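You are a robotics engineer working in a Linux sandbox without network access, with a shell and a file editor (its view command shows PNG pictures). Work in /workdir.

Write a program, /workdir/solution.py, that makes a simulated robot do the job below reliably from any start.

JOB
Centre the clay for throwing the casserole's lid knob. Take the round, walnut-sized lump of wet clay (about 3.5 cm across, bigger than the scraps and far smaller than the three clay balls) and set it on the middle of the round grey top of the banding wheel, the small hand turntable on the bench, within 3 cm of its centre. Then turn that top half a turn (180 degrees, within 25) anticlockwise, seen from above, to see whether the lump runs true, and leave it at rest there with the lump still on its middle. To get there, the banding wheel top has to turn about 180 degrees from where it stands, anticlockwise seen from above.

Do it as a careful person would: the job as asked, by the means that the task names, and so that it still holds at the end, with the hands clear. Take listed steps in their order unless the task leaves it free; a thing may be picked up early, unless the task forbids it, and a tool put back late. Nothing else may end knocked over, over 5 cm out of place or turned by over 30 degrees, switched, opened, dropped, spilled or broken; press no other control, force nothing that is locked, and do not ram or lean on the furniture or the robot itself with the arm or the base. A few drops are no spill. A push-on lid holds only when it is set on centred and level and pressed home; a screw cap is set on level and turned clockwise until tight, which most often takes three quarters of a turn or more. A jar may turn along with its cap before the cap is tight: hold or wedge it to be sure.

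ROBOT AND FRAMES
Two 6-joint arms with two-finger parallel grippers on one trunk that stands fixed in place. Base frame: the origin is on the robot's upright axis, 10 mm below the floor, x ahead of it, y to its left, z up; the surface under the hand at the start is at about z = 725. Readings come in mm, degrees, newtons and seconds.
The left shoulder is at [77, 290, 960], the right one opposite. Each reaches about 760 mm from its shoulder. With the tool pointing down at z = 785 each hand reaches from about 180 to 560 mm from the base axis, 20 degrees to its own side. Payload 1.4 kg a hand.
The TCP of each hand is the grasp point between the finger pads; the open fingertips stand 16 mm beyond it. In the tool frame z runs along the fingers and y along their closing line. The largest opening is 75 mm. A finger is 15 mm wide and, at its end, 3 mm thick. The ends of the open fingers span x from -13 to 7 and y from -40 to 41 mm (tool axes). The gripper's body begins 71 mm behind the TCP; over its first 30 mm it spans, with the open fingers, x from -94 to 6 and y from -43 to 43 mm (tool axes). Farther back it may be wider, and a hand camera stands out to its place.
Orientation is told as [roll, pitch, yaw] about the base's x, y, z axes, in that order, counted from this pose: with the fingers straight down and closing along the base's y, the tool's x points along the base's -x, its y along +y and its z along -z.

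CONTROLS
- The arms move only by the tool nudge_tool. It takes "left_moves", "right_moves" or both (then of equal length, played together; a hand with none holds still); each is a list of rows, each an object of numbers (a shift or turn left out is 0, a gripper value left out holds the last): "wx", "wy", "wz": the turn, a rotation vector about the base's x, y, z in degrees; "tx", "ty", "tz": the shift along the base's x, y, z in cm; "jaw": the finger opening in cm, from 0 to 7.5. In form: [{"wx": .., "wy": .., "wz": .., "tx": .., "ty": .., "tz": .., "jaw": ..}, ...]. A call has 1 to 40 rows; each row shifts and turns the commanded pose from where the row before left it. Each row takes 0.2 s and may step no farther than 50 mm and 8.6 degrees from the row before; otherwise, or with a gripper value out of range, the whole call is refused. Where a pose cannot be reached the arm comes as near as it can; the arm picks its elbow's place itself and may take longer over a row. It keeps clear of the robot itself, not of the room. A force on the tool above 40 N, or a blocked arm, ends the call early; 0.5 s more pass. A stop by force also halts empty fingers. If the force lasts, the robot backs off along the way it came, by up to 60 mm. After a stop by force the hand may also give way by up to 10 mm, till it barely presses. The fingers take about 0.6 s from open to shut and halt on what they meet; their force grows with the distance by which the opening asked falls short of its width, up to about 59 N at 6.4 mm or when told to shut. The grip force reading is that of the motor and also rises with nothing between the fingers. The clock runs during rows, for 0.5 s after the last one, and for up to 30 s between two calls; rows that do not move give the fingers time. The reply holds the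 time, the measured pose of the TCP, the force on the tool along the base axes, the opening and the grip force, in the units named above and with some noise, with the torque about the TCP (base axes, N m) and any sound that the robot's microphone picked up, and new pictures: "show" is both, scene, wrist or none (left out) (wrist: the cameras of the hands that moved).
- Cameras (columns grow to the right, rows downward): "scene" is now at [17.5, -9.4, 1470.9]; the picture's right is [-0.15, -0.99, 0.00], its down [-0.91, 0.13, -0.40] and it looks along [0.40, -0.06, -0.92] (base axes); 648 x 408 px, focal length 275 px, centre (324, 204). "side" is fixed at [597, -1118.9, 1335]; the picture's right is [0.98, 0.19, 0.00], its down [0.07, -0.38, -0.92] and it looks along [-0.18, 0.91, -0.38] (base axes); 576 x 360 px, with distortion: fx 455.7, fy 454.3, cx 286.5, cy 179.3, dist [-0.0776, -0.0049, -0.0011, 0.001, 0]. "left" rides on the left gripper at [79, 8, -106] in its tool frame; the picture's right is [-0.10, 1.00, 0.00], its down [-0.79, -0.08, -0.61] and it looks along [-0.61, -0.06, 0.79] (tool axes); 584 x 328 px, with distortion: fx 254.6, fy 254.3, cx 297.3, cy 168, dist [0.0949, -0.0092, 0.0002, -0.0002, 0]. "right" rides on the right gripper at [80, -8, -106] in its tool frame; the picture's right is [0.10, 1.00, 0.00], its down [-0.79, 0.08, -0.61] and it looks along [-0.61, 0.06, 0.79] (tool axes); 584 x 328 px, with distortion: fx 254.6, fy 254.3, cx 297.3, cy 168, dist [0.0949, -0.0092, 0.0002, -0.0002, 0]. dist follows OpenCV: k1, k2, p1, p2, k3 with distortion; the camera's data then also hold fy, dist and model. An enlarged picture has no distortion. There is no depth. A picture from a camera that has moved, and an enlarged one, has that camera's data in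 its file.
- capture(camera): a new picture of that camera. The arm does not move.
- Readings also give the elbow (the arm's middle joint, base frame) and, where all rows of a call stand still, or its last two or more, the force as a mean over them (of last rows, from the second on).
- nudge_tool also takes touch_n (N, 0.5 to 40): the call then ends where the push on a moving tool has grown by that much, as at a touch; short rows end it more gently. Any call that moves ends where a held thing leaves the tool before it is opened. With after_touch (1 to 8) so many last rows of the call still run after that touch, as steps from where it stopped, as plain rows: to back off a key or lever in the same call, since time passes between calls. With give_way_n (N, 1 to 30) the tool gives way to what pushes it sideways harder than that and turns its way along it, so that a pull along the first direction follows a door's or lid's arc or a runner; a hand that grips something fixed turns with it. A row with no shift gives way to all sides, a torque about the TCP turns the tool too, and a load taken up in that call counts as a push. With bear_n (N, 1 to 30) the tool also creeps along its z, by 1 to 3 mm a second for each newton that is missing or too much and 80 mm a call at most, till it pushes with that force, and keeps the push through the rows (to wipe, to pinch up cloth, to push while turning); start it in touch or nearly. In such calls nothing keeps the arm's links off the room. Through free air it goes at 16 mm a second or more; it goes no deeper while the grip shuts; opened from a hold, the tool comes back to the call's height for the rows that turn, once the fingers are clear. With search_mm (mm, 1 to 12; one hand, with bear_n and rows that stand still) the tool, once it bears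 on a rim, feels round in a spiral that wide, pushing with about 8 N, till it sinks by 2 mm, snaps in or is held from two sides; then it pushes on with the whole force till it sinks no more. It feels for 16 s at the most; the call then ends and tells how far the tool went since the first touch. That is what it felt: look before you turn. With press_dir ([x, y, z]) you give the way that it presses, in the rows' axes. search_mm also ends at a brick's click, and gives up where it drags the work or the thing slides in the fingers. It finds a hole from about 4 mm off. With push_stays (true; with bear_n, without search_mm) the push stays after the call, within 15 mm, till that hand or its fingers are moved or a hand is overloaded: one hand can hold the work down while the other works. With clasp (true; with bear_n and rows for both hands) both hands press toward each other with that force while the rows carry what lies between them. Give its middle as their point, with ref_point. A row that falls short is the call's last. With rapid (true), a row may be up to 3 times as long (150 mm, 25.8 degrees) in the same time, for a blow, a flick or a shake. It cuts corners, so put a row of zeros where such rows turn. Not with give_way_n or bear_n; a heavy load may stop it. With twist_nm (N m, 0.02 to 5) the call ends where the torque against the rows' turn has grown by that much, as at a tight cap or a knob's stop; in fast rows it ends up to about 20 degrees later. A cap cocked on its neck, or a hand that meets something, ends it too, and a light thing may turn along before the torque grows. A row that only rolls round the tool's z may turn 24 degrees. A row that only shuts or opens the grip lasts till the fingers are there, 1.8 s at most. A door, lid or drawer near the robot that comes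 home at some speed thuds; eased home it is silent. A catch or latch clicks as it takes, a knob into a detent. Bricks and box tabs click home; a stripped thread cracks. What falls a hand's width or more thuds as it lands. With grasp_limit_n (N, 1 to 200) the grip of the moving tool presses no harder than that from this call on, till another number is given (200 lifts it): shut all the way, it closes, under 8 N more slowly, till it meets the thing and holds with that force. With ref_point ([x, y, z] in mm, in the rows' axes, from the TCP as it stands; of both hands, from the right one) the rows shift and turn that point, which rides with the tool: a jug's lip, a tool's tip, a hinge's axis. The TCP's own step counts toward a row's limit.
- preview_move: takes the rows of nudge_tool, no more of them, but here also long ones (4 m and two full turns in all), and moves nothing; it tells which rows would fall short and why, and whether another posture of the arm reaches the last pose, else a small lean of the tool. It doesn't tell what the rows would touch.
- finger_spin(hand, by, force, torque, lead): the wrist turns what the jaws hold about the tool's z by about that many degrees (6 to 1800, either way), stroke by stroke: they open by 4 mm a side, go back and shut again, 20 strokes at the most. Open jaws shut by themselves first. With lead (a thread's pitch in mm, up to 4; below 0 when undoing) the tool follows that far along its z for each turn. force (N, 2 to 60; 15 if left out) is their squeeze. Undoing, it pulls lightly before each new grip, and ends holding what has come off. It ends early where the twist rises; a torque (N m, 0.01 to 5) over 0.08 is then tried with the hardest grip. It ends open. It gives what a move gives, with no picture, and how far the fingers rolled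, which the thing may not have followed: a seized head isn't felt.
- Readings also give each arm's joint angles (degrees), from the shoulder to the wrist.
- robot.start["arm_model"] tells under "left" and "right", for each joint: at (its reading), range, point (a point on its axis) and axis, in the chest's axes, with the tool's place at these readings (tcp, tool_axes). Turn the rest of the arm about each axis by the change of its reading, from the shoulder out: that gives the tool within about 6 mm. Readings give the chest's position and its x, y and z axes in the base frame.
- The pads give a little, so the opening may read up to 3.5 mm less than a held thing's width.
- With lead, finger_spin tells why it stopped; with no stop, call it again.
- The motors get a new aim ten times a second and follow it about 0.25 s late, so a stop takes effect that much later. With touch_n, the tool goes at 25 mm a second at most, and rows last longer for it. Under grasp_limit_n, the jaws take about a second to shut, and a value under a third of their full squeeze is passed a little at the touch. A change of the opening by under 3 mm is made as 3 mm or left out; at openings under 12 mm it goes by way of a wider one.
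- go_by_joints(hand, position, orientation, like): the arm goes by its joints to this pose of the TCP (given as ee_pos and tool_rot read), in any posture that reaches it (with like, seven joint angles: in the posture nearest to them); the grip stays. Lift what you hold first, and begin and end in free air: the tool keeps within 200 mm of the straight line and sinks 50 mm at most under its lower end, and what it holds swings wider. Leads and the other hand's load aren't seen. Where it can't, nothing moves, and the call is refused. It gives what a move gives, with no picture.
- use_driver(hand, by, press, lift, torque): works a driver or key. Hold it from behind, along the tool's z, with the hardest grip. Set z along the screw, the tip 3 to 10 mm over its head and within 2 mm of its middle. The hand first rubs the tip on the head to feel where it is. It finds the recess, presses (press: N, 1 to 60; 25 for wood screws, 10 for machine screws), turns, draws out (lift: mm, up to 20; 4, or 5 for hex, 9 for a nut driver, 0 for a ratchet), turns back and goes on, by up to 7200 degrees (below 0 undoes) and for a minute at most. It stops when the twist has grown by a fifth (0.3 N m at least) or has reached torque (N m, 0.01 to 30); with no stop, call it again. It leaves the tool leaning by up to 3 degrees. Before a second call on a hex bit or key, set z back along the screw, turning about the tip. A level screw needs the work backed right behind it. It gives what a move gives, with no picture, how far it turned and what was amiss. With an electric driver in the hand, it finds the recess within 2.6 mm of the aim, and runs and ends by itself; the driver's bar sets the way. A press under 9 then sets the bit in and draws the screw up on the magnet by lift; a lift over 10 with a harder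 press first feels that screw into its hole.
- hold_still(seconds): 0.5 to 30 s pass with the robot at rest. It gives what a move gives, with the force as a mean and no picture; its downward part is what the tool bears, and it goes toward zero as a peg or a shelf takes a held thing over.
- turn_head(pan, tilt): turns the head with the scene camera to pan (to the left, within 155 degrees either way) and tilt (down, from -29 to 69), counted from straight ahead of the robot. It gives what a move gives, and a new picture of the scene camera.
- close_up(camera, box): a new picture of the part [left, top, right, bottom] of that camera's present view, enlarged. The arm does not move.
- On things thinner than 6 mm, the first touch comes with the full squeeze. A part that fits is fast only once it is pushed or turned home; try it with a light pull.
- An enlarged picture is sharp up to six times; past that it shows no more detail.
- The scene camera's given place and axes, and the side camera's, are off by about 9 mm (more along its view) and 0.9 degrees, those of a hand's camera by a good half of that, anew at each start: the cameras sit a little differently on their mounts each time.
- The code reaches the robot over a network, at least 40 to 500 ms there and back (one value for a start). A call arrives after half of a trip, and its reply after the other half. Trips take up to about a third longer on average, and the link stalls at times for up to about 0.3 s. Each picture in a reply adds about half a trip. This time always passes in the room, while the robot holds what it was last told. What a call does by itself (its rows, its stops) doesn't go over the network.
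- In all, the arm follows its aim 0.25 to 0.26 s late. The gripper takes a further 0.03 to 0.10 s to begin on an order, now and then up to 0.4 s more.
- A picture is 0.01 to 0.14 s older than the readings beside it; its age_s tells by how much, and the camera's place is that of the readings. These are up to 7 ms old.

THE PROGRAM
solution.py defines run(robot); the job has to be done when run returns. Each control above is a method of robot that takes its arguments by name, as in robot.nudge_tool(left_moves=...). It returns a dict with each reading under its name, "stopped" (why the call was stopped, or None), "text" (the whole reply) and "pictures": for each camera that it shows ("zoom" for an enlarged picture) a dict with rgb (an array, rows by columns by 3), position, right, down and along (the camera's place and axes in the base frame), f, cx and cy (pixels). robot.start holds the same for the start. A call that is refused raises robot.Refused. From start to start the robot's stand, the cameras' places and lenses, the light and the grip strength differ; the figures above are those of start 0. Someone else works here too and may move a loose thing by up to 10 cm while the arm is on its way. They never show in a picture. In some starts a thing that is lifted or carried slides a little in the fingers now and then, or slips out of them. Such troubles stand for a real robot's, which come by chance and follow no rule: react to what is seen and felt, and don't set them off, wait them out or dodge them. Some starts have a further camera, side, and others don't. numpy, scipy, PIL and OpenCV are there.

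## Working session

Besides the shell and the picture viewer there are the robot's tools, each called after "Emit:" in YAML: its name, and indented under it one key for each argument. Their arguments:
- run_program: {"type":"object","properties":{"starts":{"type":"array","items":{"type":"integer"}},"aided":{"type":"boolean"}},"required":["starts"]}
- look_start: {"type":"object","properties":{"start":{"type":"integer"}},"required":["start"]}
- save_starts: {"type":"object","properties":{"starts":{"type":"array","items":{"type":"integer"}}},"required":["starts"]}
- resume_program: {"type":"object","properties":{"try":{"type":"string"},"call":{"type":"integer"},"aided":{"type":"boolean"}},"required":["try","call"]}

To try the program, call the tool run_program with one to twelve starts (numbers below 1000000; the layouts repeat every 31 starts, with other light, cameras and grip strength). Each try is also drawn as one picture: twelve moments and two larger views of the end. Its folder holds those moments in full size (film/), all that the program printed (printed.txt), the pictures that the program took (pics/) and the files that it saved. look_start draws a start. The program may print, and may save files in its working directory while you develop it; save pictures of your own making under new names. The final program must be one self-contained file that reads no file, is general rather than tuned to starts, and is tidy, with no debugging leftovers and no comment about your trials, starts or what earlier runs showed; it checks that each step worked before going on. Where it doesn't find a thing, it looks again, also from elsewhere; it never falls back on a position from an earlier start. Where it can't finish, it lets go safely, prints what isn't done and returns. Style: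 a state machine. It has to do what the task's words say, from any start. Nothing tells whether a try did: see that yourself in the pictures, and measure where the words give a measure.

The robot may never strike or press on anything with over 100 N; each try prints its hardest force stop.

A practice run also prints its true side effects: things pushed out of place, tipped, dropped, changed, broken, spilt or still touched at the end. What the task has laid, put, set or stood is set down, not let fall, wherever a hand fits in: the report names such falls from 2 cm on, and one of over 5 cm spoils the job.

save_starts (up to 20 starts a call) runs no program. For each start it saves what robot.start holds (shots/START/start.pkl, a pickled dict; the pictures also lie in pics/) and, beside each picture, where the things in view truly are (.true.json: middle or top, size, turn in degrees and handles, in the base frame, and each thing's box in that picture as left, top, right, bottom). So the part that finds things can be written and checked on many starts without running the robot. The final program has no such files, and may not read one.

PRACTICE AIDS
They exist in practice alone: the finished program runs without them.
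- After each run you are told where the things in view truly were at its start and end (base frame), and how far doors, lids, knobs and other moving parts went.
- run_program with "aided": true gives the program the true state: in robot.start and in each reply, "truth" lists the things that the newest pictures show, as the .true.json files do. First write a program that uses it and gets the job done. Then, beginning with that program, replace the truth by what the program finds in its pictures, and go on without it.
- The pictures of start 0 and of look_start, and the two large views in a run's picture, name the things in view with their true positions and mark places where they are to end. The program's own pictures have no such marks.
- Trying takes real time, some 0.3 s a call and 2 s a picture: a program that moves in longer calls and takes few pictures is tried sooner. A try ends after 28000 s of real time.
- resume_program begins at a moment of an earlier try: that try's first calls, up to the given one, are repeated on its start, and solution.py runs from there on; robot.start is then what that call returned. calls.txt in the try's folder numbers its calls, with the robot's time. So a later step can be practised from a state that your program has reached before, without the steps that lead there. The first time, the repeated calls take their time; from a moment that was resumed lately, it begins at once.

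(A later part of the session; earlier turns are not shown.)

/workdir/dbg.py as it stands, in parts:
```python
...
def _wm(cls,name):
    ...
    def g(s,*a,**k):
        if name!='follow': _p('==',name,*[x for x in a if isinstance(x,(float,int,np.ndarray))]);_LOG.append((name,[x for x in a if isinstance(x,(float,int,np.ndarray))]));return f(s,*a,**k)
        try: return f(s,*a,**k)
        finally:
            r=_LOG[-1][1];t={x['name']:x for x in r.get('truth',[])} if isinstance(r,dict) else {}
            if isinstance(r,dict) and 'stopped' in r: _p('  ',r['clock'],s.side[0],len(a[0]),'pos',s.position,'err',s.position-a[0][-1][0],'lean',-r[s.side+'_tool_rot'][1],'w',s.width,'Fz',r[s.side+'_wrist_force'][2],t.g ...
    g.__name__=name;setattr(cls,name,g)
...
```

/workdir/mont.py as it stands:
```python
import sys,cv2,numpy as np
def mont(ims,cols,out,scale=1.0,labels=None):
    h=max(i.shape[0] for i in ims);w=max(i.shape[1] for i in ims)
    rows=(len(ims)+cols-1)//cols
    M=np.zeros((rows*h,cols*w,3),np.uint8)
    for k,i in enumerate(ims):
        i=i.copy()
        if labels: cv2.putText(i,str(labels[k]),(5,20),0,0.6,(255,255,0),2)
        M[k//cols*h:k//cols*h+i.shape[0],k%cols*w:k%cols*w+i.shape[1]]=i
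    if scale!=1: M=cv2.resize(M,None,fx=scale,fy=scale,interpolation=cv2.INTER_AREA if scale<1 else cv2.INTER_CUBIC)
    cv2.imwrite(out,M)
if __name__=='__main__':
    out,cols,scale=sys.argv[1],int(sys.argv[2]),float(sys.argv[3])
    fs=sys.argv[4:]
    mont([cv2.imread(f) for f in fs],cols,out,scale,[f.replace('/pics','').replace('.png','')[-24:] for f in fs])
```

```bash
cd /workdir && sed -i "s/'SHORT '+r\['text'\]\[:300\]/'SHORT'/" dbg.py && grep -v "^left" runs/006_start0/dbg.txt | sed 's/array//g; s/  */ /g' | cut -c1-150 > /tmp/d.txt; n=$(grep -n "== recover" /tmp/d.txt | head -1 | cut -d: -f1); sed -n "$((n-28)),$((n+12))p" /tmp/d.txt; echo; sed 's/array//g; s/  */ /g' runs/006_start17/dbg.txt | grep -v "^left" | cut -c1-150 | sed -n '/== turn/,$p'
```

```text
 turn_between 349.0 0.90
 find_lump near [ 410.7 -181.5 807.7] -> ('1.92', ([389.5, -81.9, 808.4]), 17.5)
== reach
 227.7 l 15 pos [322.7 -4.8 919. ] err [-1.4 1.4 5.6] lean 23.6 w 62.3 Fz -2.0 [383.0, -93.0, 820.0] -11.2 
 find_lump near [389.5 -81.9 808.4] -> ('2.08', ([ 384.5, -110.4, 831.7]), 16.3)
 locate_lump [ 392.2 -120.2 817.6] 0.84
 229.4 l 4 pos [380.2 -98.2 898.5] err [3.5 2.3 8.9] lean 24.0 w 62.3 Fz -1.6 [383.0, -93.0, 820.0] -11.2 
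 find_lump near [ 392.2 -120.2 817.6] -> ('1.55', ([ 388.3, -123.6, 818.2]), 16.2)
 locate_lump [ 389.3 -125.2 811.8] 1.53
 230.6 l 2 pos [ 388.6 -121.7 856.3] err [-0.7 3.5 8.5] lean 23.4 w 62.3 Fz -1.0 [383.0, -93.0, 820.0] -11.2 
 find_lump near [ 389.3 -125.2 811.8] -> ('1.47', ([ 390.3, -129. , 815.1]), 17.9)
 locate_lump [ 387.2 -124.6 818.6] 2.14
== grasp
== lower [ 387.2 -124.6 818.6] 20.0
 231.6 l 1 pos [ 390.1 -125.6 854.9] err [ 1.6 1.3 10.1] lean 23.8 w 62.3 Fz -0.7 [383.0, -93.0, 820.0] -11.2 
 232.3 l 1 pos [ 390.6 -127.4 854.9] err [ 3.9 -1. 13.1] lean 24.3 w 62.3 Fz 1.6 [383.0, -93.0, 820.0] -11.2 
 233.2 l 1 pos [ 387.1 -123.6 844.4] err [2.4 1.1 5.6] lean 23.4 w 62.3 Fz 1.0 [383.0, -93.0, 820.0] -11.2 
 233.9 l 1 pos [ 387.4 -124.8 843.7] err [2.6 0.5 7.9] lean 23.7 w 62.3 Fz 1.1 [383.0, -93.0, 820.0] -11.2 
 234.7 l 1 pos [ 388.1 -126.1 843.2] err [ 3.4 -0.9 10.4] lean 24.0 w 62.3 Fz 0.9 [383.0, -93.0, 820.0] -11.2 
 235.5 l 1 pos [ 386.9 -125. 838.2] err [ 2.8 -0.6 8.4] lean 23.8 w 62.3 Fz 0.9 [383.0, -93.0, 820.0] -11.2 
 236.3 l 1 pos [ 387.4 -125.6 837.4] err [ 3.1 -1.4 10.6] lean 24.0 w 62.3 Fz 0.4 [383.0, -93.0, 820.0] -11.2 
 237.1 l 1 pos [ 386.4 -124.1 832.6] err [ 2.2 -0.5 8.8] lean 23.8 w 62.3 Fz 0.6 [383.0, -93.0, 820.0] -11.2 
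 237.9 l 1 pos [ 386.8 -124.7 831.7] err [ 2.1 -0.8 10.9] lean 24.0 w 62.3 Fz 0.7 [383.0, -93.0, 820.0] -11.2 
 238.7 l 1 pos [ 387.5 -126. 831.9] err [ 2.5 -2.1 14.1] lean 24.3 w 62.3 Fz 1.5 [383.0, -93.0, 820.0] -11.2 
 239.5 l 1 pos [ 388.5 -125.9 830.8] err [ 3.7 -2.8 16. ] lean 24.6 w 62.3 Fz 1.9 [384.0, -93.0, 820.0] -11.9 
== relax
 240.7 l 3 pos [ 389.4 -124.4 831.8] err [0.9 1.5 1. ] lean 24.5 w 62.3 Fz -0.4 [385.0, -93.0, 820.0] -12.0 
 245.3 l 1 pos [ 389.8 -124.8 833.6] err [1.3 1.1 2.8] lean 24.8 w 0.0 Fz 0.2 [382.0, -95.0, 820.0] -11.9 
== recover
== relax
 248.7 l 1 pos [ 390.5 -124.3 833.7] err [0.7 0.5 0.1] lean 24.9 w 0.0 Fz -0.7 [382.0, -95.0, 820.0] -11.5 
 249.9 l 1 pos [ 389.5 -123. 832. ] err [-0.3 1.8 -1.6] lean 24.6 w 61.9 Fz -1.4 [382.0, -95.0, 820.0] -11.5 
 251.5 l 5 pos [ 389.1 -122.2 872. ] err [-0.7 2.6 -6.6] lean 24.1 w 61.9 Fz -1.8 [382.0, -95.0, 820.0] -11.5 
 252.9 l 4 pos [363.9 -88.5 946.3] err [ 7.7 -8.5 -13.8] lean 13.1 w 61.9 Fz -0.9 [382.0, -95.0, 820.0] -11.5 SHORT clock: 252.9
 256.4 l 14 pos [ 305.9 478.9 1013.1] err [-0.8 -0.4 -2. ] lean 8.2 w 61.9 Fz -4.0 [382.0, -95.0, 820.0] -11.5 
== survey
 find_wheel near [ 410.7 -181.5 793.7] -> ('0.61', ([ 411.1, -181.4, 793.1]), ([-0. , 0.4]))
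 turn_between 348.0 0.89
 find_lump near [ 411.1 -181.4 807.1] -> ('1.77', ([386.9, -84.4, 808.4]), 17.2)
== reach
 260.7 l 15 pos [317.9 -5.7 916.1] err [-4.2 2.5 2.7] lean 22.6 w 61.9 Fz -1.4 [382.0, -95.0, 820.0] -11.5 

== turn
 97.7 r 1 pos [ 308.8 -479.7 1016.1] err [ 2. -0.2 1.1] lean 8.3 w 0.0 Fz -1.8 [445.0, -92.0, 815.0] 0.9 
 101.7 r 16 pos [443.9 -84.1 921.5] err [ 1.1 -2.8 2.8] lean 8.6 w 0.0 Fz -2.0 [445.0, -92.0, 815.0] 0.9 
 find_wheel near [451.4 -76.3 788.7] -> ('0.54', ([446.6, -91.1, 802.7]), ([2.4, 0.2]))
 104.7 r 6 pos [ 367.9 -130.2 854.7] err [-1.2 1.7 -3. ] lean 7.3 w 0.0 Fz 0.2 [445.0, -92.0, 815.0] 0.9 
== lower [ 369.1 -131.9 818.7] 24.0
 105.7 r 1 pos [ 368.6 -131.2 853. ] err [-1.2 1.7 -1.7] lean 7.4 w 0.0 Fz 0.2 [445.0, -92.0, 815.0] 0.9 
 106.7 r 1 pos [ 369.9 -131.3 852. ] err [-0.2 2. 0.3] lean 7.8 w 0.0 Fz 0.1 [445.0, -92.0, 815.0] 0.9 
 107.6 r 1 pos [ 370.4 -131.2 850.6] err [0.7 2.4 1.9] lean 8.1 w 0.0 Fz 0.6 [445.0, -92.0, 815.0] 0.9 
 108.6 r 1 pos [ 369.6 -132. 848.2] err [0.7 2. 2.5] lean 8.1 w 0.0 Fz 0.6 [445.0, -92.0, 815.0] 0.9 
 109.5 r 1 pos [ 368.8 -132.7 845.8] err [0.2 1.3 3.1] lean 8.1 w 0.0 Fz 0.7 [445.0, -92.0, 815.0] 0.9 
 110.5 r 1 pos [ 370.3 -131.9 844.2] err [1.5 1.6 4.5] lean 8.4 w 0.0 Fz 2.1 [445.0, -92.0, 815.0] 0.9 
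 111.5 r 1 pos [ 370.2 -131.9 841.8] err [2.1 1.5 5.1] lean 8.6 w 0.0 Fz 1.0 [445.0, -92.0, 815.0] 0.9 
 112.5 r 1 pos [ 369.2 -131.5 839.2] err [1.8 1.9 5.5] lean 8.6 w 0.0 Fz 2.6 [445.0, -92.0, 815.0] 0.9 
 113.5 r 1 pos [ 369.1 -132.3 835.8] err [1.8 1.4 5.1] lean 8.6 w 0.0 Fz 1.6 [445.0, -92.0, 815.0] 0.9 
 114.4 r 1 pos [ 369.3 -131.1 832.3] err [2. 2.3 4.6] lean 8.6 w 0.0 Fz 1.3 [445.0, -92.0, 815.0] 0.9 
 115.4 r 1 pos [ 369.2 -132.2 829.8] err [2. 1.7 5.1] lean 8.6 w 0.0 Fz 1.5 [445.0, -92.0, 815.0] 0.9 
 116.4 r 1 pos [ 369.3 -131.7 826.1] err [2.1 2. 4.4] lean 8.5 w 0.0 Fz 1.9 [445.0, -92.0, 815.0] 0.9 
 117.4 r 1 pos [ 370. -131.9 823.2] err [2.8 1.8 4.5] lean 8.5 w 0.0 Fz 1.8 [445.0, -92.0, 815.0] 0.9 
 118.4 r 1 pos [ 370. -131.5 820.8] err [2.8 2.2 5.1] lean 8.6 w 0.0 Fz 1.4 [445.0, -92.0, 815.0] 0.9 
 119.3 r 1 pos [ 370.2 -131.2 819.1] err [3. 2.5 6.4] lean 8.6 w 0.0 Fz 2.9 [445.0, -92.0, 815.0] 0.9 
 120.3 r 1 pos [ 370.3 -131.3 818.9] err [3.1 2.4 9.2] lean 8.6 w 0.0 Fz 4.9 [445.0, -92.0, 815.0] 0.9 
 121.3 r 1 pos [ 370.3 -131.3 818.8] err [ 3.1 2.4 12.1] lean 8.6 w 0.0 Fz 6.6 [445.0, -92.0, 815.0] 0.9 
 126.7 r 23 pos [ 472.4 -166. 818.6] err [ 3.6 3.8 14.9] lean 9.7 w 0.0 Fz 3.5 [434.0, -86.0, 815.0] 77.7 
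 turn_between 78.0 0.87
 132.5 r 23 pos [534.2 -75.7 824.2] err [10.7 2.4 20.5] lean 11.3 w 0.0 Fz 2.6 [426.0, -95.0, 815.0] 151.4 
 turn_between 151.0 0.87
 135.4 r 9 pos [518.4 -32.5 825.9] err [12. 7. 22.2] lean 12.2 w 0.0 Fz 3.8 [427.0, -100.0, 815.0] 182.0 
 turn_between 181.0 0.62
== relax
 137.5 r 5 pos [520.1 -32.9 829.8] err [ 1.7 -0.4 3.9] lean 12.5 w 0.0 Fz -0.8 [427.0, -100.0, 815.0] 182.1 
 138.9 r 5 pos [514.1 -35. 834.3] err [ -4.3 -2.5 -36.6] lean 11.2 w 0.0 Fz -0.7 [427.0, -100.0, 815.0] 182.1 SHORT clock: 138.9
right_ee_p
== survey
 140.5 r 6 pos [496.7 -45.9 912.5] err [ 28. 15.6 -47.5] lean 12.4 w 0.0 Fz -2.9 [427.0, -100.0, 815.0] 182.1 SHORT clock: 140.5
right_ee
 143.9 r 12 pos [ 299.5 -483.4 1022. ] err [-7.3 -3.9 7. ] lean 6.5 w 0.0 Fz -2.5 [427.0, -100.0, 815.0] 182.1 
 find_wheel near [451.4 -76.3 788.7] -> ('0.64', ([451.4, -76.3, 788.6]), ([-0., 1.]))
 turn_between 182.0 0.96
 find_lump near [451.4 -76.3 802.6] -> ('2.43', ([441.2, -78.9, 802.4]), 18.3)
== finish
 turn_between 182.0 0.97
```

View /workdir/runs/006_start0/film.png

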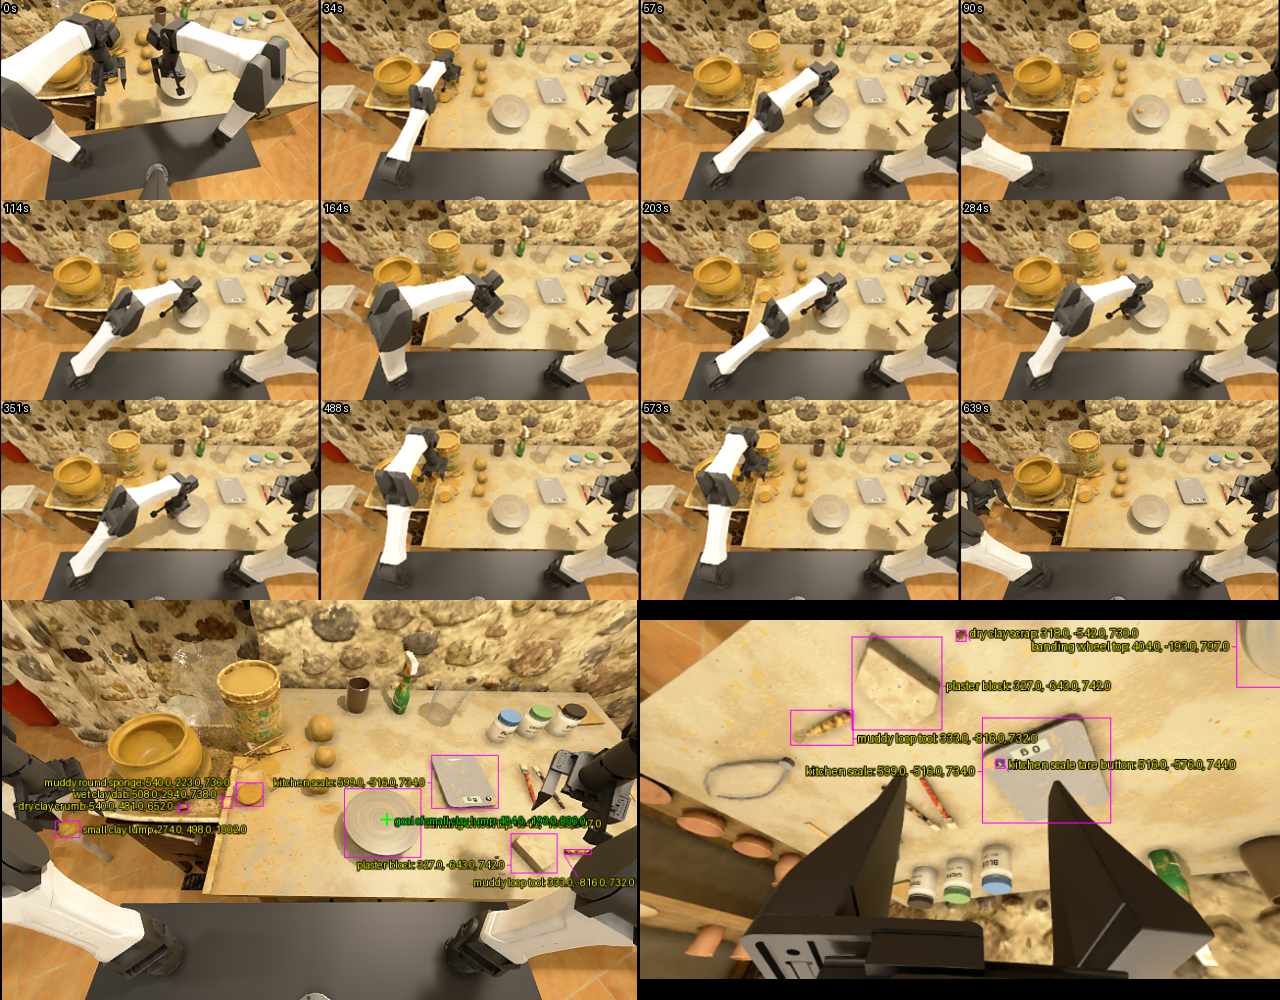

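```bash
cd /workdir && n=$(grep -n "== set_down\|== grasp" /tmp/d.txt | tail -1 | cut -d: -f1); sed -n "$((n-4)),$((n+28))p" /tmp/d.txt; grep -n "== [a-z_]*$" /tmp/d.txt | grep -v relax| cut -d' ' -f2 | tr '\n' ' '; ls runs/006_start0/pics | tr '\n' ' '; grep -n close_up runs/006_start0/calls.txt | sed -n '20,52p' | cut -c1-60
```

```text
 420.2 l 4 pos [335.5 -83.2 871.7] err [ 0.4 -1.2 2.7] lean 8.1 w 33.1 Fz -1.0 [331.0, -65.0, 862.0] -14.6 
 421.2 l 3 pos [ 360.8 -114.5 890.4] err [-14.6 18.6 -3.6] lean 12.1 w 33.1 Fz -0.6 [356.0, -98.0, 879.0] -14.6 SHORT clock: 421.2
 find_wheel near [ 410.7 -181.6 794. ] -> ('0.42', ([ 403.3, -209.5, 819.4]), ([ 1.2, -1. ]))
 422.9 l 8 pos [ 363.9 -121.2 889.1] err [-37.9 87. 26.2] lean 13.5 w 33.1 Fz -0.4 [360.0, -103.0, 877.0] -14.6 SHORT clock: 422.9
== set_down
== lower [ 401.8 -208.2 830.9] 24.0
 425.0 l 1 pos [ 365.1 -122.6 886.7] err [-1.3 1.1 0.6] lean 13.7 w 33.1 Fz 1.2 [361.0, -105.0, 875.0] -14.6 
 425.8 l 1 pos [ 365.2 -122.6 886.8] err [-3.7 3.6 3.7] lean 13.7 w 33.1 Fz 0.3 [361.0, -105.0, 875.0] -14.6 SHORT clock: 425.8
 426.6 l 1 pos [ 366.5 -123.3 885.3] err [-1.2 1.8 1.5] lean 13.9 w 33.1 Fz -0.1 [362.0, -106.0, 873.0] -14.6 
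 427.4 l 1 pos [ 366.7 -123.5 885.4] err [-3.5 4.1 4.6] lean 14.0 w 33.1 Fz 1.9 [362.0, -106.0, 873.0] -14.6 SHORT clock: 427.4
 428.2 l 1 pos [ 368.4 -125.3 881.8] err [-0.8 0.7 -0.6] lean 14.3 w 33.1 Fz 2.0 [363.0, -108.0, 870.0] -14.6 
 429.0 l 1 pos [ 368.4 -125.3 881.9] err [-3.3 3.2 2.5] lean 14.3 w 33.1 Fz 0.9 [363.0, -108.0, 870.0] -14.6 SHORT clock: 429.0
 429.8 l 1 pos [ 369.9 -127.3 878.5] err [-1. 0.5 -0.4] lean 14.5 w 33.1 Fz 1.8 [365.0, -110.0, 866.0] -14.6 
 430.6 l 1 pos [ 369.9 -127.3 878.6] err [-3.5 3. 2.7] lean 14.5 w 33.1 Fz 1.0 [365.0, -110.0, 866.0] -14.6 SHORT clock: 430.6
 431.4 l 1 pos [ 371.2 -128.4 875.7] err [-1.2 1.4 0.1] lean 14.7 w 33.1 Fz 1.3 [366.0, -111.0, 863.0] -14.6 
 432.2 l 1 pos [ 371.2 -128.4 875.8] err [-3.7 3.9 3.2] lean 14.7 w 33.1 Fz 1.3 [366.0, -111.0, 863.0] -14.6 SHORT clock: 432.2
 433.0 l 1 pos [ 371.8 -129.8 871.8] err [-1.9 1.1 -1. ] lean 14.8 w 33.1 Fz 2.0 [367.0, -112.0, 859.0] -14.6 
 433.8 l 1 pos [ 372.2 -129.5 871.9] err [-4. 3.9 2.1] lean 14.8 w 33.1 Fz 1.1 [367.0, -112.0, 859.0] -14.6 SHORT clock: 433.8
 434.6 l 1 pos [ 373.5 -130.8 868.9] err [-1.2 1.2 0. ] lean 14.9 w 33.1 Fz 2.0 [368.0, -114.0, 856.0] -14.6 
 435.4 l 1 pos [ 373.5 -130.8 869.1] err [-3.7 3.7 3.2] lean 15.0 w 33.1 Fz 1.0 [368.0, -114.0, 856.0] -14.6 SHORT clock: 435.4
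 436.2 l 1 pos [ 374.1 -131.7 864.2] err [-1.9 1.6 -1.9] lean 14.9 w 33.1 Fz 0.5 [368.0, -114.0, 852.0] -14.6 
 437.0 l 1 pos [ 374.2 -131.6 864.3] err [-4.3 4.2 1.2] lean 14.9 w 33.1 Fz 0.9 [368.0, -114.0, 852.0] -14.6 SHORT clock: 437.0
 437.8 l 1 pos [ 375. -132.8 861.6] err [-1.7 1.3 0.3] lean 15.1 w 33.1 Fz 1.0 [369.0, -116.0, 849.0] -14.6 
 438.6 l 1 pos [ 375.1 -132.8 861.8] err [-4.1 3.8 3.5] lean 15.1 w 33.1 Fz 1.3 [369.0, -116.0, 849.0] -14.6 SHORT clock: 438.6
 439.4 l 1 pos [ 376.5 -134.5 857.3] err [-1.1 0.8 -1.5] lean 15.3 w 33.1 Fz 2.8 [371.0, -117.0, 845.0] -14.6 
 440.2 l 1 pos [ 376.9 -134.3 857.6] err [-3.2 3.5 1.8] lean 15.3 w 33.1 Fz 2.1 [371.0, -117.0, 845.0] -14.6 SHORT clock: 440.2
 441.0 l 1 pos [ 378.3 -136. 854.7] err [-1.1 0.8 0.1] lean 15.6 w 33.1 Fz 1.3 [372.0, -118.0, 842.0] -14.6 
 441.8 l 1 pos [ 378.3 -136. 854.7] err [-3.6 3.3 3.1] lean 15.6 w 33.1 Fz 0.6 [372.0, -118.0, 842.0] -14.6 SHORT clock: 441.8
 442.6 l 1 pos [ 379.7 -136.9 851.7] err [-1.1 1.6 0. ] lean 15.8 w 33.1 Fz 0.7 [374.0, -119.0, 839.0] -14.6 
 443.4 l 1 pos [ 379.7 -136.8 851.4] err [-3.6 4.2 2.7] lean 15.8 w 33.1 Fz 2.3 [374.0, -119.0, 839.0] -14.6 SHORT clock: 443.4
 444.2 l 1 pos [ 380.3 -137.1 851.6] err [-1.9 2.2 3.2] lean 15.9 w 33.1 Fz 1.7 [375.0, -120.0, 839.0] -14.6 SHORT clock: 444.2
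 445.0 l 1 pos [ 382.3 -138. 847. ] err [-0.5 1.6 -1.6] lean 16.1 w 33.1 Fz 1.6 [377.0, -121.0, 834.0] -14.6 
 445.8 l 1 pos [ 382.2 -137.9 846.8] err [-3.1 4.2 1.2] lean 16.1 w 33.1 Fz 1.1 [377.0, -121.0, 834.0] -14.6 SHORT clock: 445.8
survey reach grasp carry set_down survey reach grasp carry set_down survey reach grasp carry set_down survey reach grasp recover survey reach grasp carry set_down survey reach grasp carry set_down survey reach grasp carry set_down survey recover survey recover survey reach recover survey recover survey recover survey recover survey give_up 000_left.json 000_left.png 000_right.json 000_right.png 000_scene.json 000_scene.png 000_side.json 000_side.png 003_scene.json 003_scene.png 004_zoom.json 004_zoom.png 005_zoom.json 005_zoom.png 006_zoom.json 006_zoom.png 007_zoom.json 007_zoom.png 008_zoom.json 008_zoom.png 009_zoom.json 009_zoom.png 012_zoom.json 012_zoom.png 014_zoom.json 014_zoom.png 016_zoom.json 016_zoom.png 067_zoom.json 067_zoom.png 110_zoom.json 110_zoom.png 112_zoom.json 112_zoom.png 115_zoom.json 115_zoom.png 117_zoom.json 117_zoom.png 143_zoom.json 143_zoom.png 190_zoom.json 190_zoom.png 193_zoom.json 193_zoom.png 195_zoom.json 195_zoom.png 197_zoom.json 197_zoom.png 218_zoom.json 218_zoom.png 261_zoom.json 261_zoom.png 264_zoom.json 264_zoom.png 266_zoom.json 266_zoom.png 268_zoom.json 268_zoom.png 291_zoom.json 291_zoom.png 293_zoom.json 293_zoom.png 295_zoom.json 295_zoom.png 297_zoom.json 297_zoom.png 322_zoom.json 322_zoom.png 366_zoom.json 366_zoom.png 368_zoom.json 368_zoom.png 370_zoom.json 370_zoom.png 373_zoom.json 373_zoom.png 394_zoom.json 394_zoom.png 434_zoom.json 434_zoom.png 437_zoom.json 437_zoom.png 439_zoom.json 439_zoom.png 441_zoom.json 441_zoom.png 469_zoom.json 469_zoom.png 515_zoom.json 515_zoom.png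 516_zoom.json 516_zoom.png 517_zoom.json 517_zoom.png 518_zoom.json 518_zoom.png 519_zoom.json 519_zoom.png 520_zoom.json 520_zoom.png 521_zoom.json 521_zoom.png 522_zoom.json 522_zoom.png 523_zoom.json 523_zoom.png 524_zoom.json 524_zoom.png 525_zoom.json 525_zoom.png 527_zoom.json 527_zoom.png 529_zoom.json 529_zoom.png 531_zoom.json 531_zoom.png 533_zoom.json 533_zoom.png 535_zoom.json 535_zoom.png 537_zoom.json 537_zoom.png 544_zoom.json 544_zoom.png 545_zoom.json 545_zoom.png 546_zoom.json 546_zoom.png 547_zoom.json 547_zoom.png 548_zoom.json 548_zoom.png 549_zoom.json 549_zoom.png 550_zoom.json 550_zoom.png 551_zoom.json 551_zoom.png 552_zoom.json 552_zoom.png 553_zoom.json 553_zoom.png 554_zoom.json 554_zoom.png 556_zoom.json 556_zoom.png 558_zoom.json 558_zoom.png 560_zoom.json 560_zoom.png 562_zoom.json 562_zoom.png 564_zoom.json 564_zoom.png 566_zoom.json 566_zoom.png 573_zoom.json 573_zoom.png 574_zoom.json 574_zoom.png 575_zoom.json 575_zoom.png 576_zoom.json 576_zoom.png 577_zoom.json 577_zoom.png 578_zoom.json 578_zoom.png 579_zoom.json 579_zoom.png 580_zoom.json 580_zoom.png 581_zoom.json 581_zoom.png 582_zoom.json 582_zoom.png 583_zoom.json 583_zoom.png 585_zoom.json 585_zoom.png 587_zoom.json 587_zoom.png 589_zoom.json 589_zoom.png 591_zoom.json 591_zoom.png 593_zoom.json 593_zoom.png 595_zoom.json 595_zoom.png 598_zoom.json 598_zoom.png 605_zoom.json 605_zoom.png 606_zoom.json 606_zoom.png 607_zoom.json 607_zoom.png 608_zoom.json 608_zoom.png 609_zoom.json 609_zoom.png 610_zoom.json 610_zoom.png 611_zoom.json 611_zoom.png 612_zoom.json 612_zoom.png 613_zoom.json 613_zoom.png 614_zoom.json 614_zoom.png 615_zoom.json 615_zoom.png 617_zoom.json 617_zoom.png 619_zoom.json 619_zoom.png 621_zoom.json 621_zoom.png 623_zoom.json 623_zoom.png 625_zoom.json 625_zoom.png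 628_zoom.json 628_zoom.png 634_zoom.json 634_zoom.png 635_zoom.json 635_zoom.png 636_zoom.json 636_zoom.png 637_zoom.json 637_zoom.png 638_zoom.json 638_zoom.png 639_zoom.json 639_zoom.png 640_zoom.json 640_zoom.png 641_zoom.json 641_zoom.png 642_zoom.json 642_zoom.png 643_zoom.json 643_zoom.png 644_zoom.json 644_zoom.png 646_zoom.json 646_zoom.png 648_zoom.json 648_zoom.png 650_zoom.json 650_zoom.png 652_zoom.json 652_zoom.png 654_zoom.json 654_zoom.png 656_zoom.json 656_zoom.png 663_zoom.json 663_zoom.png 664_zoom.json 664_zoom.png 665_zoom.json 665_zoom.png 666_zoom.json 666_zoom.png 667_zoom.json 667_zoom.png 668_zoom.json 668_zoom.png 669_zoom.json 669_zoom.png 670_zoom.json 670_zoom.png 671_zoom.json 671_zoom.png 672_zoom.json 672_zoom.png 673_zoom.json 673_zoom.png 675_zoom.json 675_zoom.png 677_zoom.json 677_zoom.png 679_zoom.json 679_zoom.png 681_zoom.json 681_zoom.png 683_zoom.json 683_zoom.png 685_zoom.json 685_zoom.png 692_zoom.json 692_zoom.png 191:191 186.1 s close_up
231:231 223.3 s close_up
233:233 227.8 s close_up
235:235 229.5 s close_up
237:237 230.7 s close_up
258:258 256.4 s close_up
260:260 260.8 s close_up
262:262 262.3 s close_up
264:264 263.5 s close_up
287:287 285.7 s close_up
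329:329 325.9 s close_up
331:331 330.3 s close_up
333:333 331.9 s close_up
335:335 333.1 s close_up
355:355 352.4 s close_up
394:394 388.6 s close_up
396:396 392.9 s close_up
398:398 394.4 s close_up
400:400 395.6 s close_up
427:427 421.3 s close_up
471:471 462.4 s close_up
472:472 463.1 s close_up
473:473 463.6 s close_up
474:474 464.2 s close_up
475:475 464.9 s close_up
476:476 465.5 s close_up
477:477 465.8 s close_up
478:478 466.4 s close_up
479:479 466.9 s close_up
480:480 467.6 s close_up
481:481 468.0 s close_up
483:483 472.3 s close_up
485:485 474.3 s close_up
```

```bash
cd /workdir && n=$(grep -n "== set_down" /tmp/d.txt | tail -1 | cut -d: -f1); sed -n "$n,\$p" /tmp/d.txt | sed -n '/== relax/,$p' | head -10; python3 - <<'EOF'
import pickle
log=pickle.load(open('runs/006_start0/log.pkl','rb'))
for t,r in log:
    if t=='nudge_tool' and 452<r['clock']<458: print(r['clock'],r['left_width'],r['text'].split('left_elbow')[1][25:330].replace('\n',' | '))
EOF
```

```text
== relax
 453.7 l 2 pos [ 385.5 -139.4 830.3] err [1.3 0. 0.2] lean 16.7 w 30.4 Fz 1.4 [380.0, -121.0, 820.0] -15.6 
 456.4 l 1 pos [ 384.2 -142.2 830.6] err [ 0. -2.8 0.5] lean 17.0 w 61.9 Fz -1.2 [400.0, -115.0, 820.0] -32.4 
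 457.6 l 5 pos [ 383.8 -140. 847.7] err [ -0.4 -0.6 -27.4] lean 16.9 w 61.9 Fz -0.1 [405.0, -111.0, 836.0] -37.8 SHORT clock: 457.6
== survey
 458.6 l 5 pos [ 371.3 -122. 869.5] err [ 19.9 -26. -90.6] lean 13.2 w 61.9 Fz -1.7 [393.0, -92.0, 858.0] -37.8 SHORT clock: 458.6
 462.3 l 15 pos [ 308.2 479.3 1027.7] err [ 1.5 0. 12.6] lean 9.4 w 61.9 Fz -4.3 [290.0, 496.0, 1022.0] -37.8 
 find_wheel near [ 410.7 -181.6 794. ] -> ('0.63', ([ 411.9, -181.8, 792. ]), ([-0.2, 0.5]))
 turn_between 322.0 0.97
 find_lump near [ 411.9 -181.8 806. ] -> None
452.2 33.1 ight_ee_pos: [302.7, -478.4, 1016.4] | right_tool_rot: [-0.5, -8.0, -36.0] | right_wrist_force: [-3.2, 2.1, -1.7] | right_wrist_torque: [-0.09, 0.0, -0.03] | right_width: 74.9 | right_grip_force: 0.0 | right_joint angles: [-36.1, 9.2, 0.0, 85.4, 77.3, 90.4, -0.1] | right_elbow: [110.2, -337.1, 1221.1] | left joints allo
453.7 30.4 ight_ee_pos: [302.7, -478.4, 1016.4] | right_tool_rot: [-0.5, -8.0, -36.0] | right_wrist_force: [-2.5, 2.4, -2.7] | right_wrist_torque: [-0.09, 0.03, -0.04] | right_width: 74.9 | right_grip_force: 0.0 | right_joint angles: [-36.1, 9.2, 0.0, 85.4, 77.3, 90.4, -0.1] | right_elbow: [110.2, -337.1, 1221.1] | left joints all
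456.4 61.9 ight_ee_pos: [302.7, -478.4, 1016.4] | right_tool_rot: [-0.5, -8.0, -36.0] | right_wrist_force: [-3.0, 2.0, -2.3] | right_mean force: [-2.6, 2.26, -2.03] | right_wrist_torque: [-0.07, 0.01, -0.03] | right_width: 74.9 | right_grip_force: 0.1 | right_joint angles: [-36.1, 9.2, 0.0, 85.4, 77.3, 90.4, -0.1] | right_elbow: [
457.6 61.9 eft hand out of reach, approached as far as the arm can: row 3 (row 3: the arm can't take that pose from this posture; short by 7.0 mm and 0.0 degrees) | right_ee_pos: [302.7, -478.4, 1016.4] | right_tool_rot: [-0.5, -8.0, -36.0] | right_wrist_force: [-2.3, 1.8, -1.1] | right_wrist_torque: [-0.09, -0.01, -0.05] | 
```

```bash
cd /workdir && python3 mont.py v/a.png 3 0.7 runs/006_start0/pics/{469,527,529,535,625,628}_zoom.png; grep -c . /tmp/d.txt; grep " l " /tmp/d.txt | tail -12
```

```text
745
 607.4 l 5 pos [538.2 222.9 950.8] err [ 14.3 -0.7 -31.3] lean 12.3 w 63.1 Fz -3.3 [539.0, 253.0, 945.0] -37.8 SHORT clock: 607.4
 609.8 l 9 pos [ 296. 485.5 1007.6] err [-10.7 6.2 -7.5] lean 4.1 w 63.1 Fz 0.1 [279.0, 503.0, 1003.0] -37.8 
 619.8 l 15 pos [346.4 -0.3 937.8] err [-12.8 6.6 1.3] lean 4.7 w 74.9 Fz 0.4 [370.0, 34.0, 932.0] -37.8 
 621.9 l 4 pos [328. 125.6 932.1] err [-12.5 5.5 -4.4] lean 3.8 w 74.9 Fz -0.2 [343.0, 162.0, 927.0] -37.8 
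 624.0 l 4 pos [311.6 237.9 933.4] err [-12.5 5.6 -3.1] lean 3.9 w 74.9 Fz 0.7 [316.0, 274.0, 930.0] -37.8 
 627.3 l 10 pos [508.7 5.9 935. ] err [-33.7 33. -1.5] lean 21.6 w 74.9 Fz -0.7 [521.0, 47.0, 919.0] -37.8 SHORT clock: 627.3
 628.8 l 3 pos [507.3 16.4 933.7] err [-23. -84.3 -2.8] lean 19.9 w 74.9 Fz -1.5 [520.0, 53.0, 924.0] -37.8 SHORT clock: 628.8
 631.2 l 6 pos [524.2 222.7 942.5] err [2.4 1. 6. ] lean 9.1 w 74.9 Fz -4.1 [526.0, 261.0, 938.0] -37.8 
 634.1 l 2 pos [526.9 224.2 945.8] err [2.6 0.3 3.3] lean 9.6 w 74.9 Fz -2.4 [528.0, 260.0, 941.0] -37.8 
 635.4 l 1 pos [524.7 224.8 942.1] err [ 0.4 0.9 -0.4] lean 8.8 w 63.1 Fz -1.0 [525.0, 255.0, 937.0] -37.8 
 636.3 l 5 pos [539. 222.4 958.1] err [ 14.7 -1.5 -29.4] lean 13.3 w 63.1 Fz -0.3 [540.0, 253.0, 952.0] -37.8 SHORT clock: 636.3
 638.9 l 9 pos [ 291. 481.4 1006.4] err [-15.7 2.1 -8.7] lean 3.2 w 63.1 Fz 0.5 [274.0, 499.0, 1002.0] -37.8 
```

View /workdir/v/a.png

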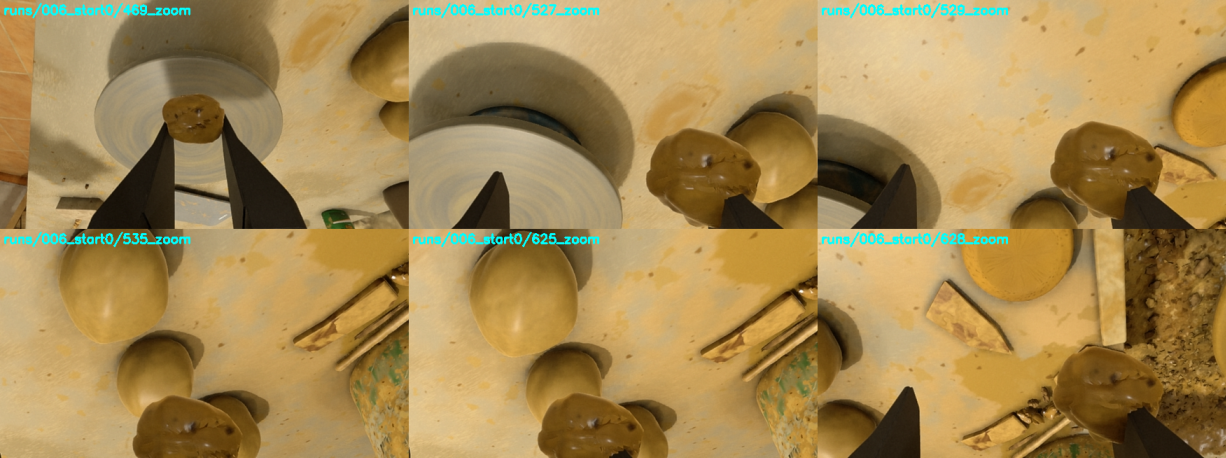

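```bash
cd /workdir && python3 - <<'EOF'
import pickle,numpy as np
from mont import mont
D=pickle.load(open('v/D.pkl','rb'))
S=[x for x in D if x['tag']=='side']
print(len(S))
mont([x['pic']['rgb'][...,::-1] for x in S[:6]],3,'v/a.png',.7,[x['run']+' w%.0f lean%.0f'%(x['rd']['left_width'],-x['rd']['left_tool_rot'][1]) for x in S[:6]])
EOF
```

```text
12
```

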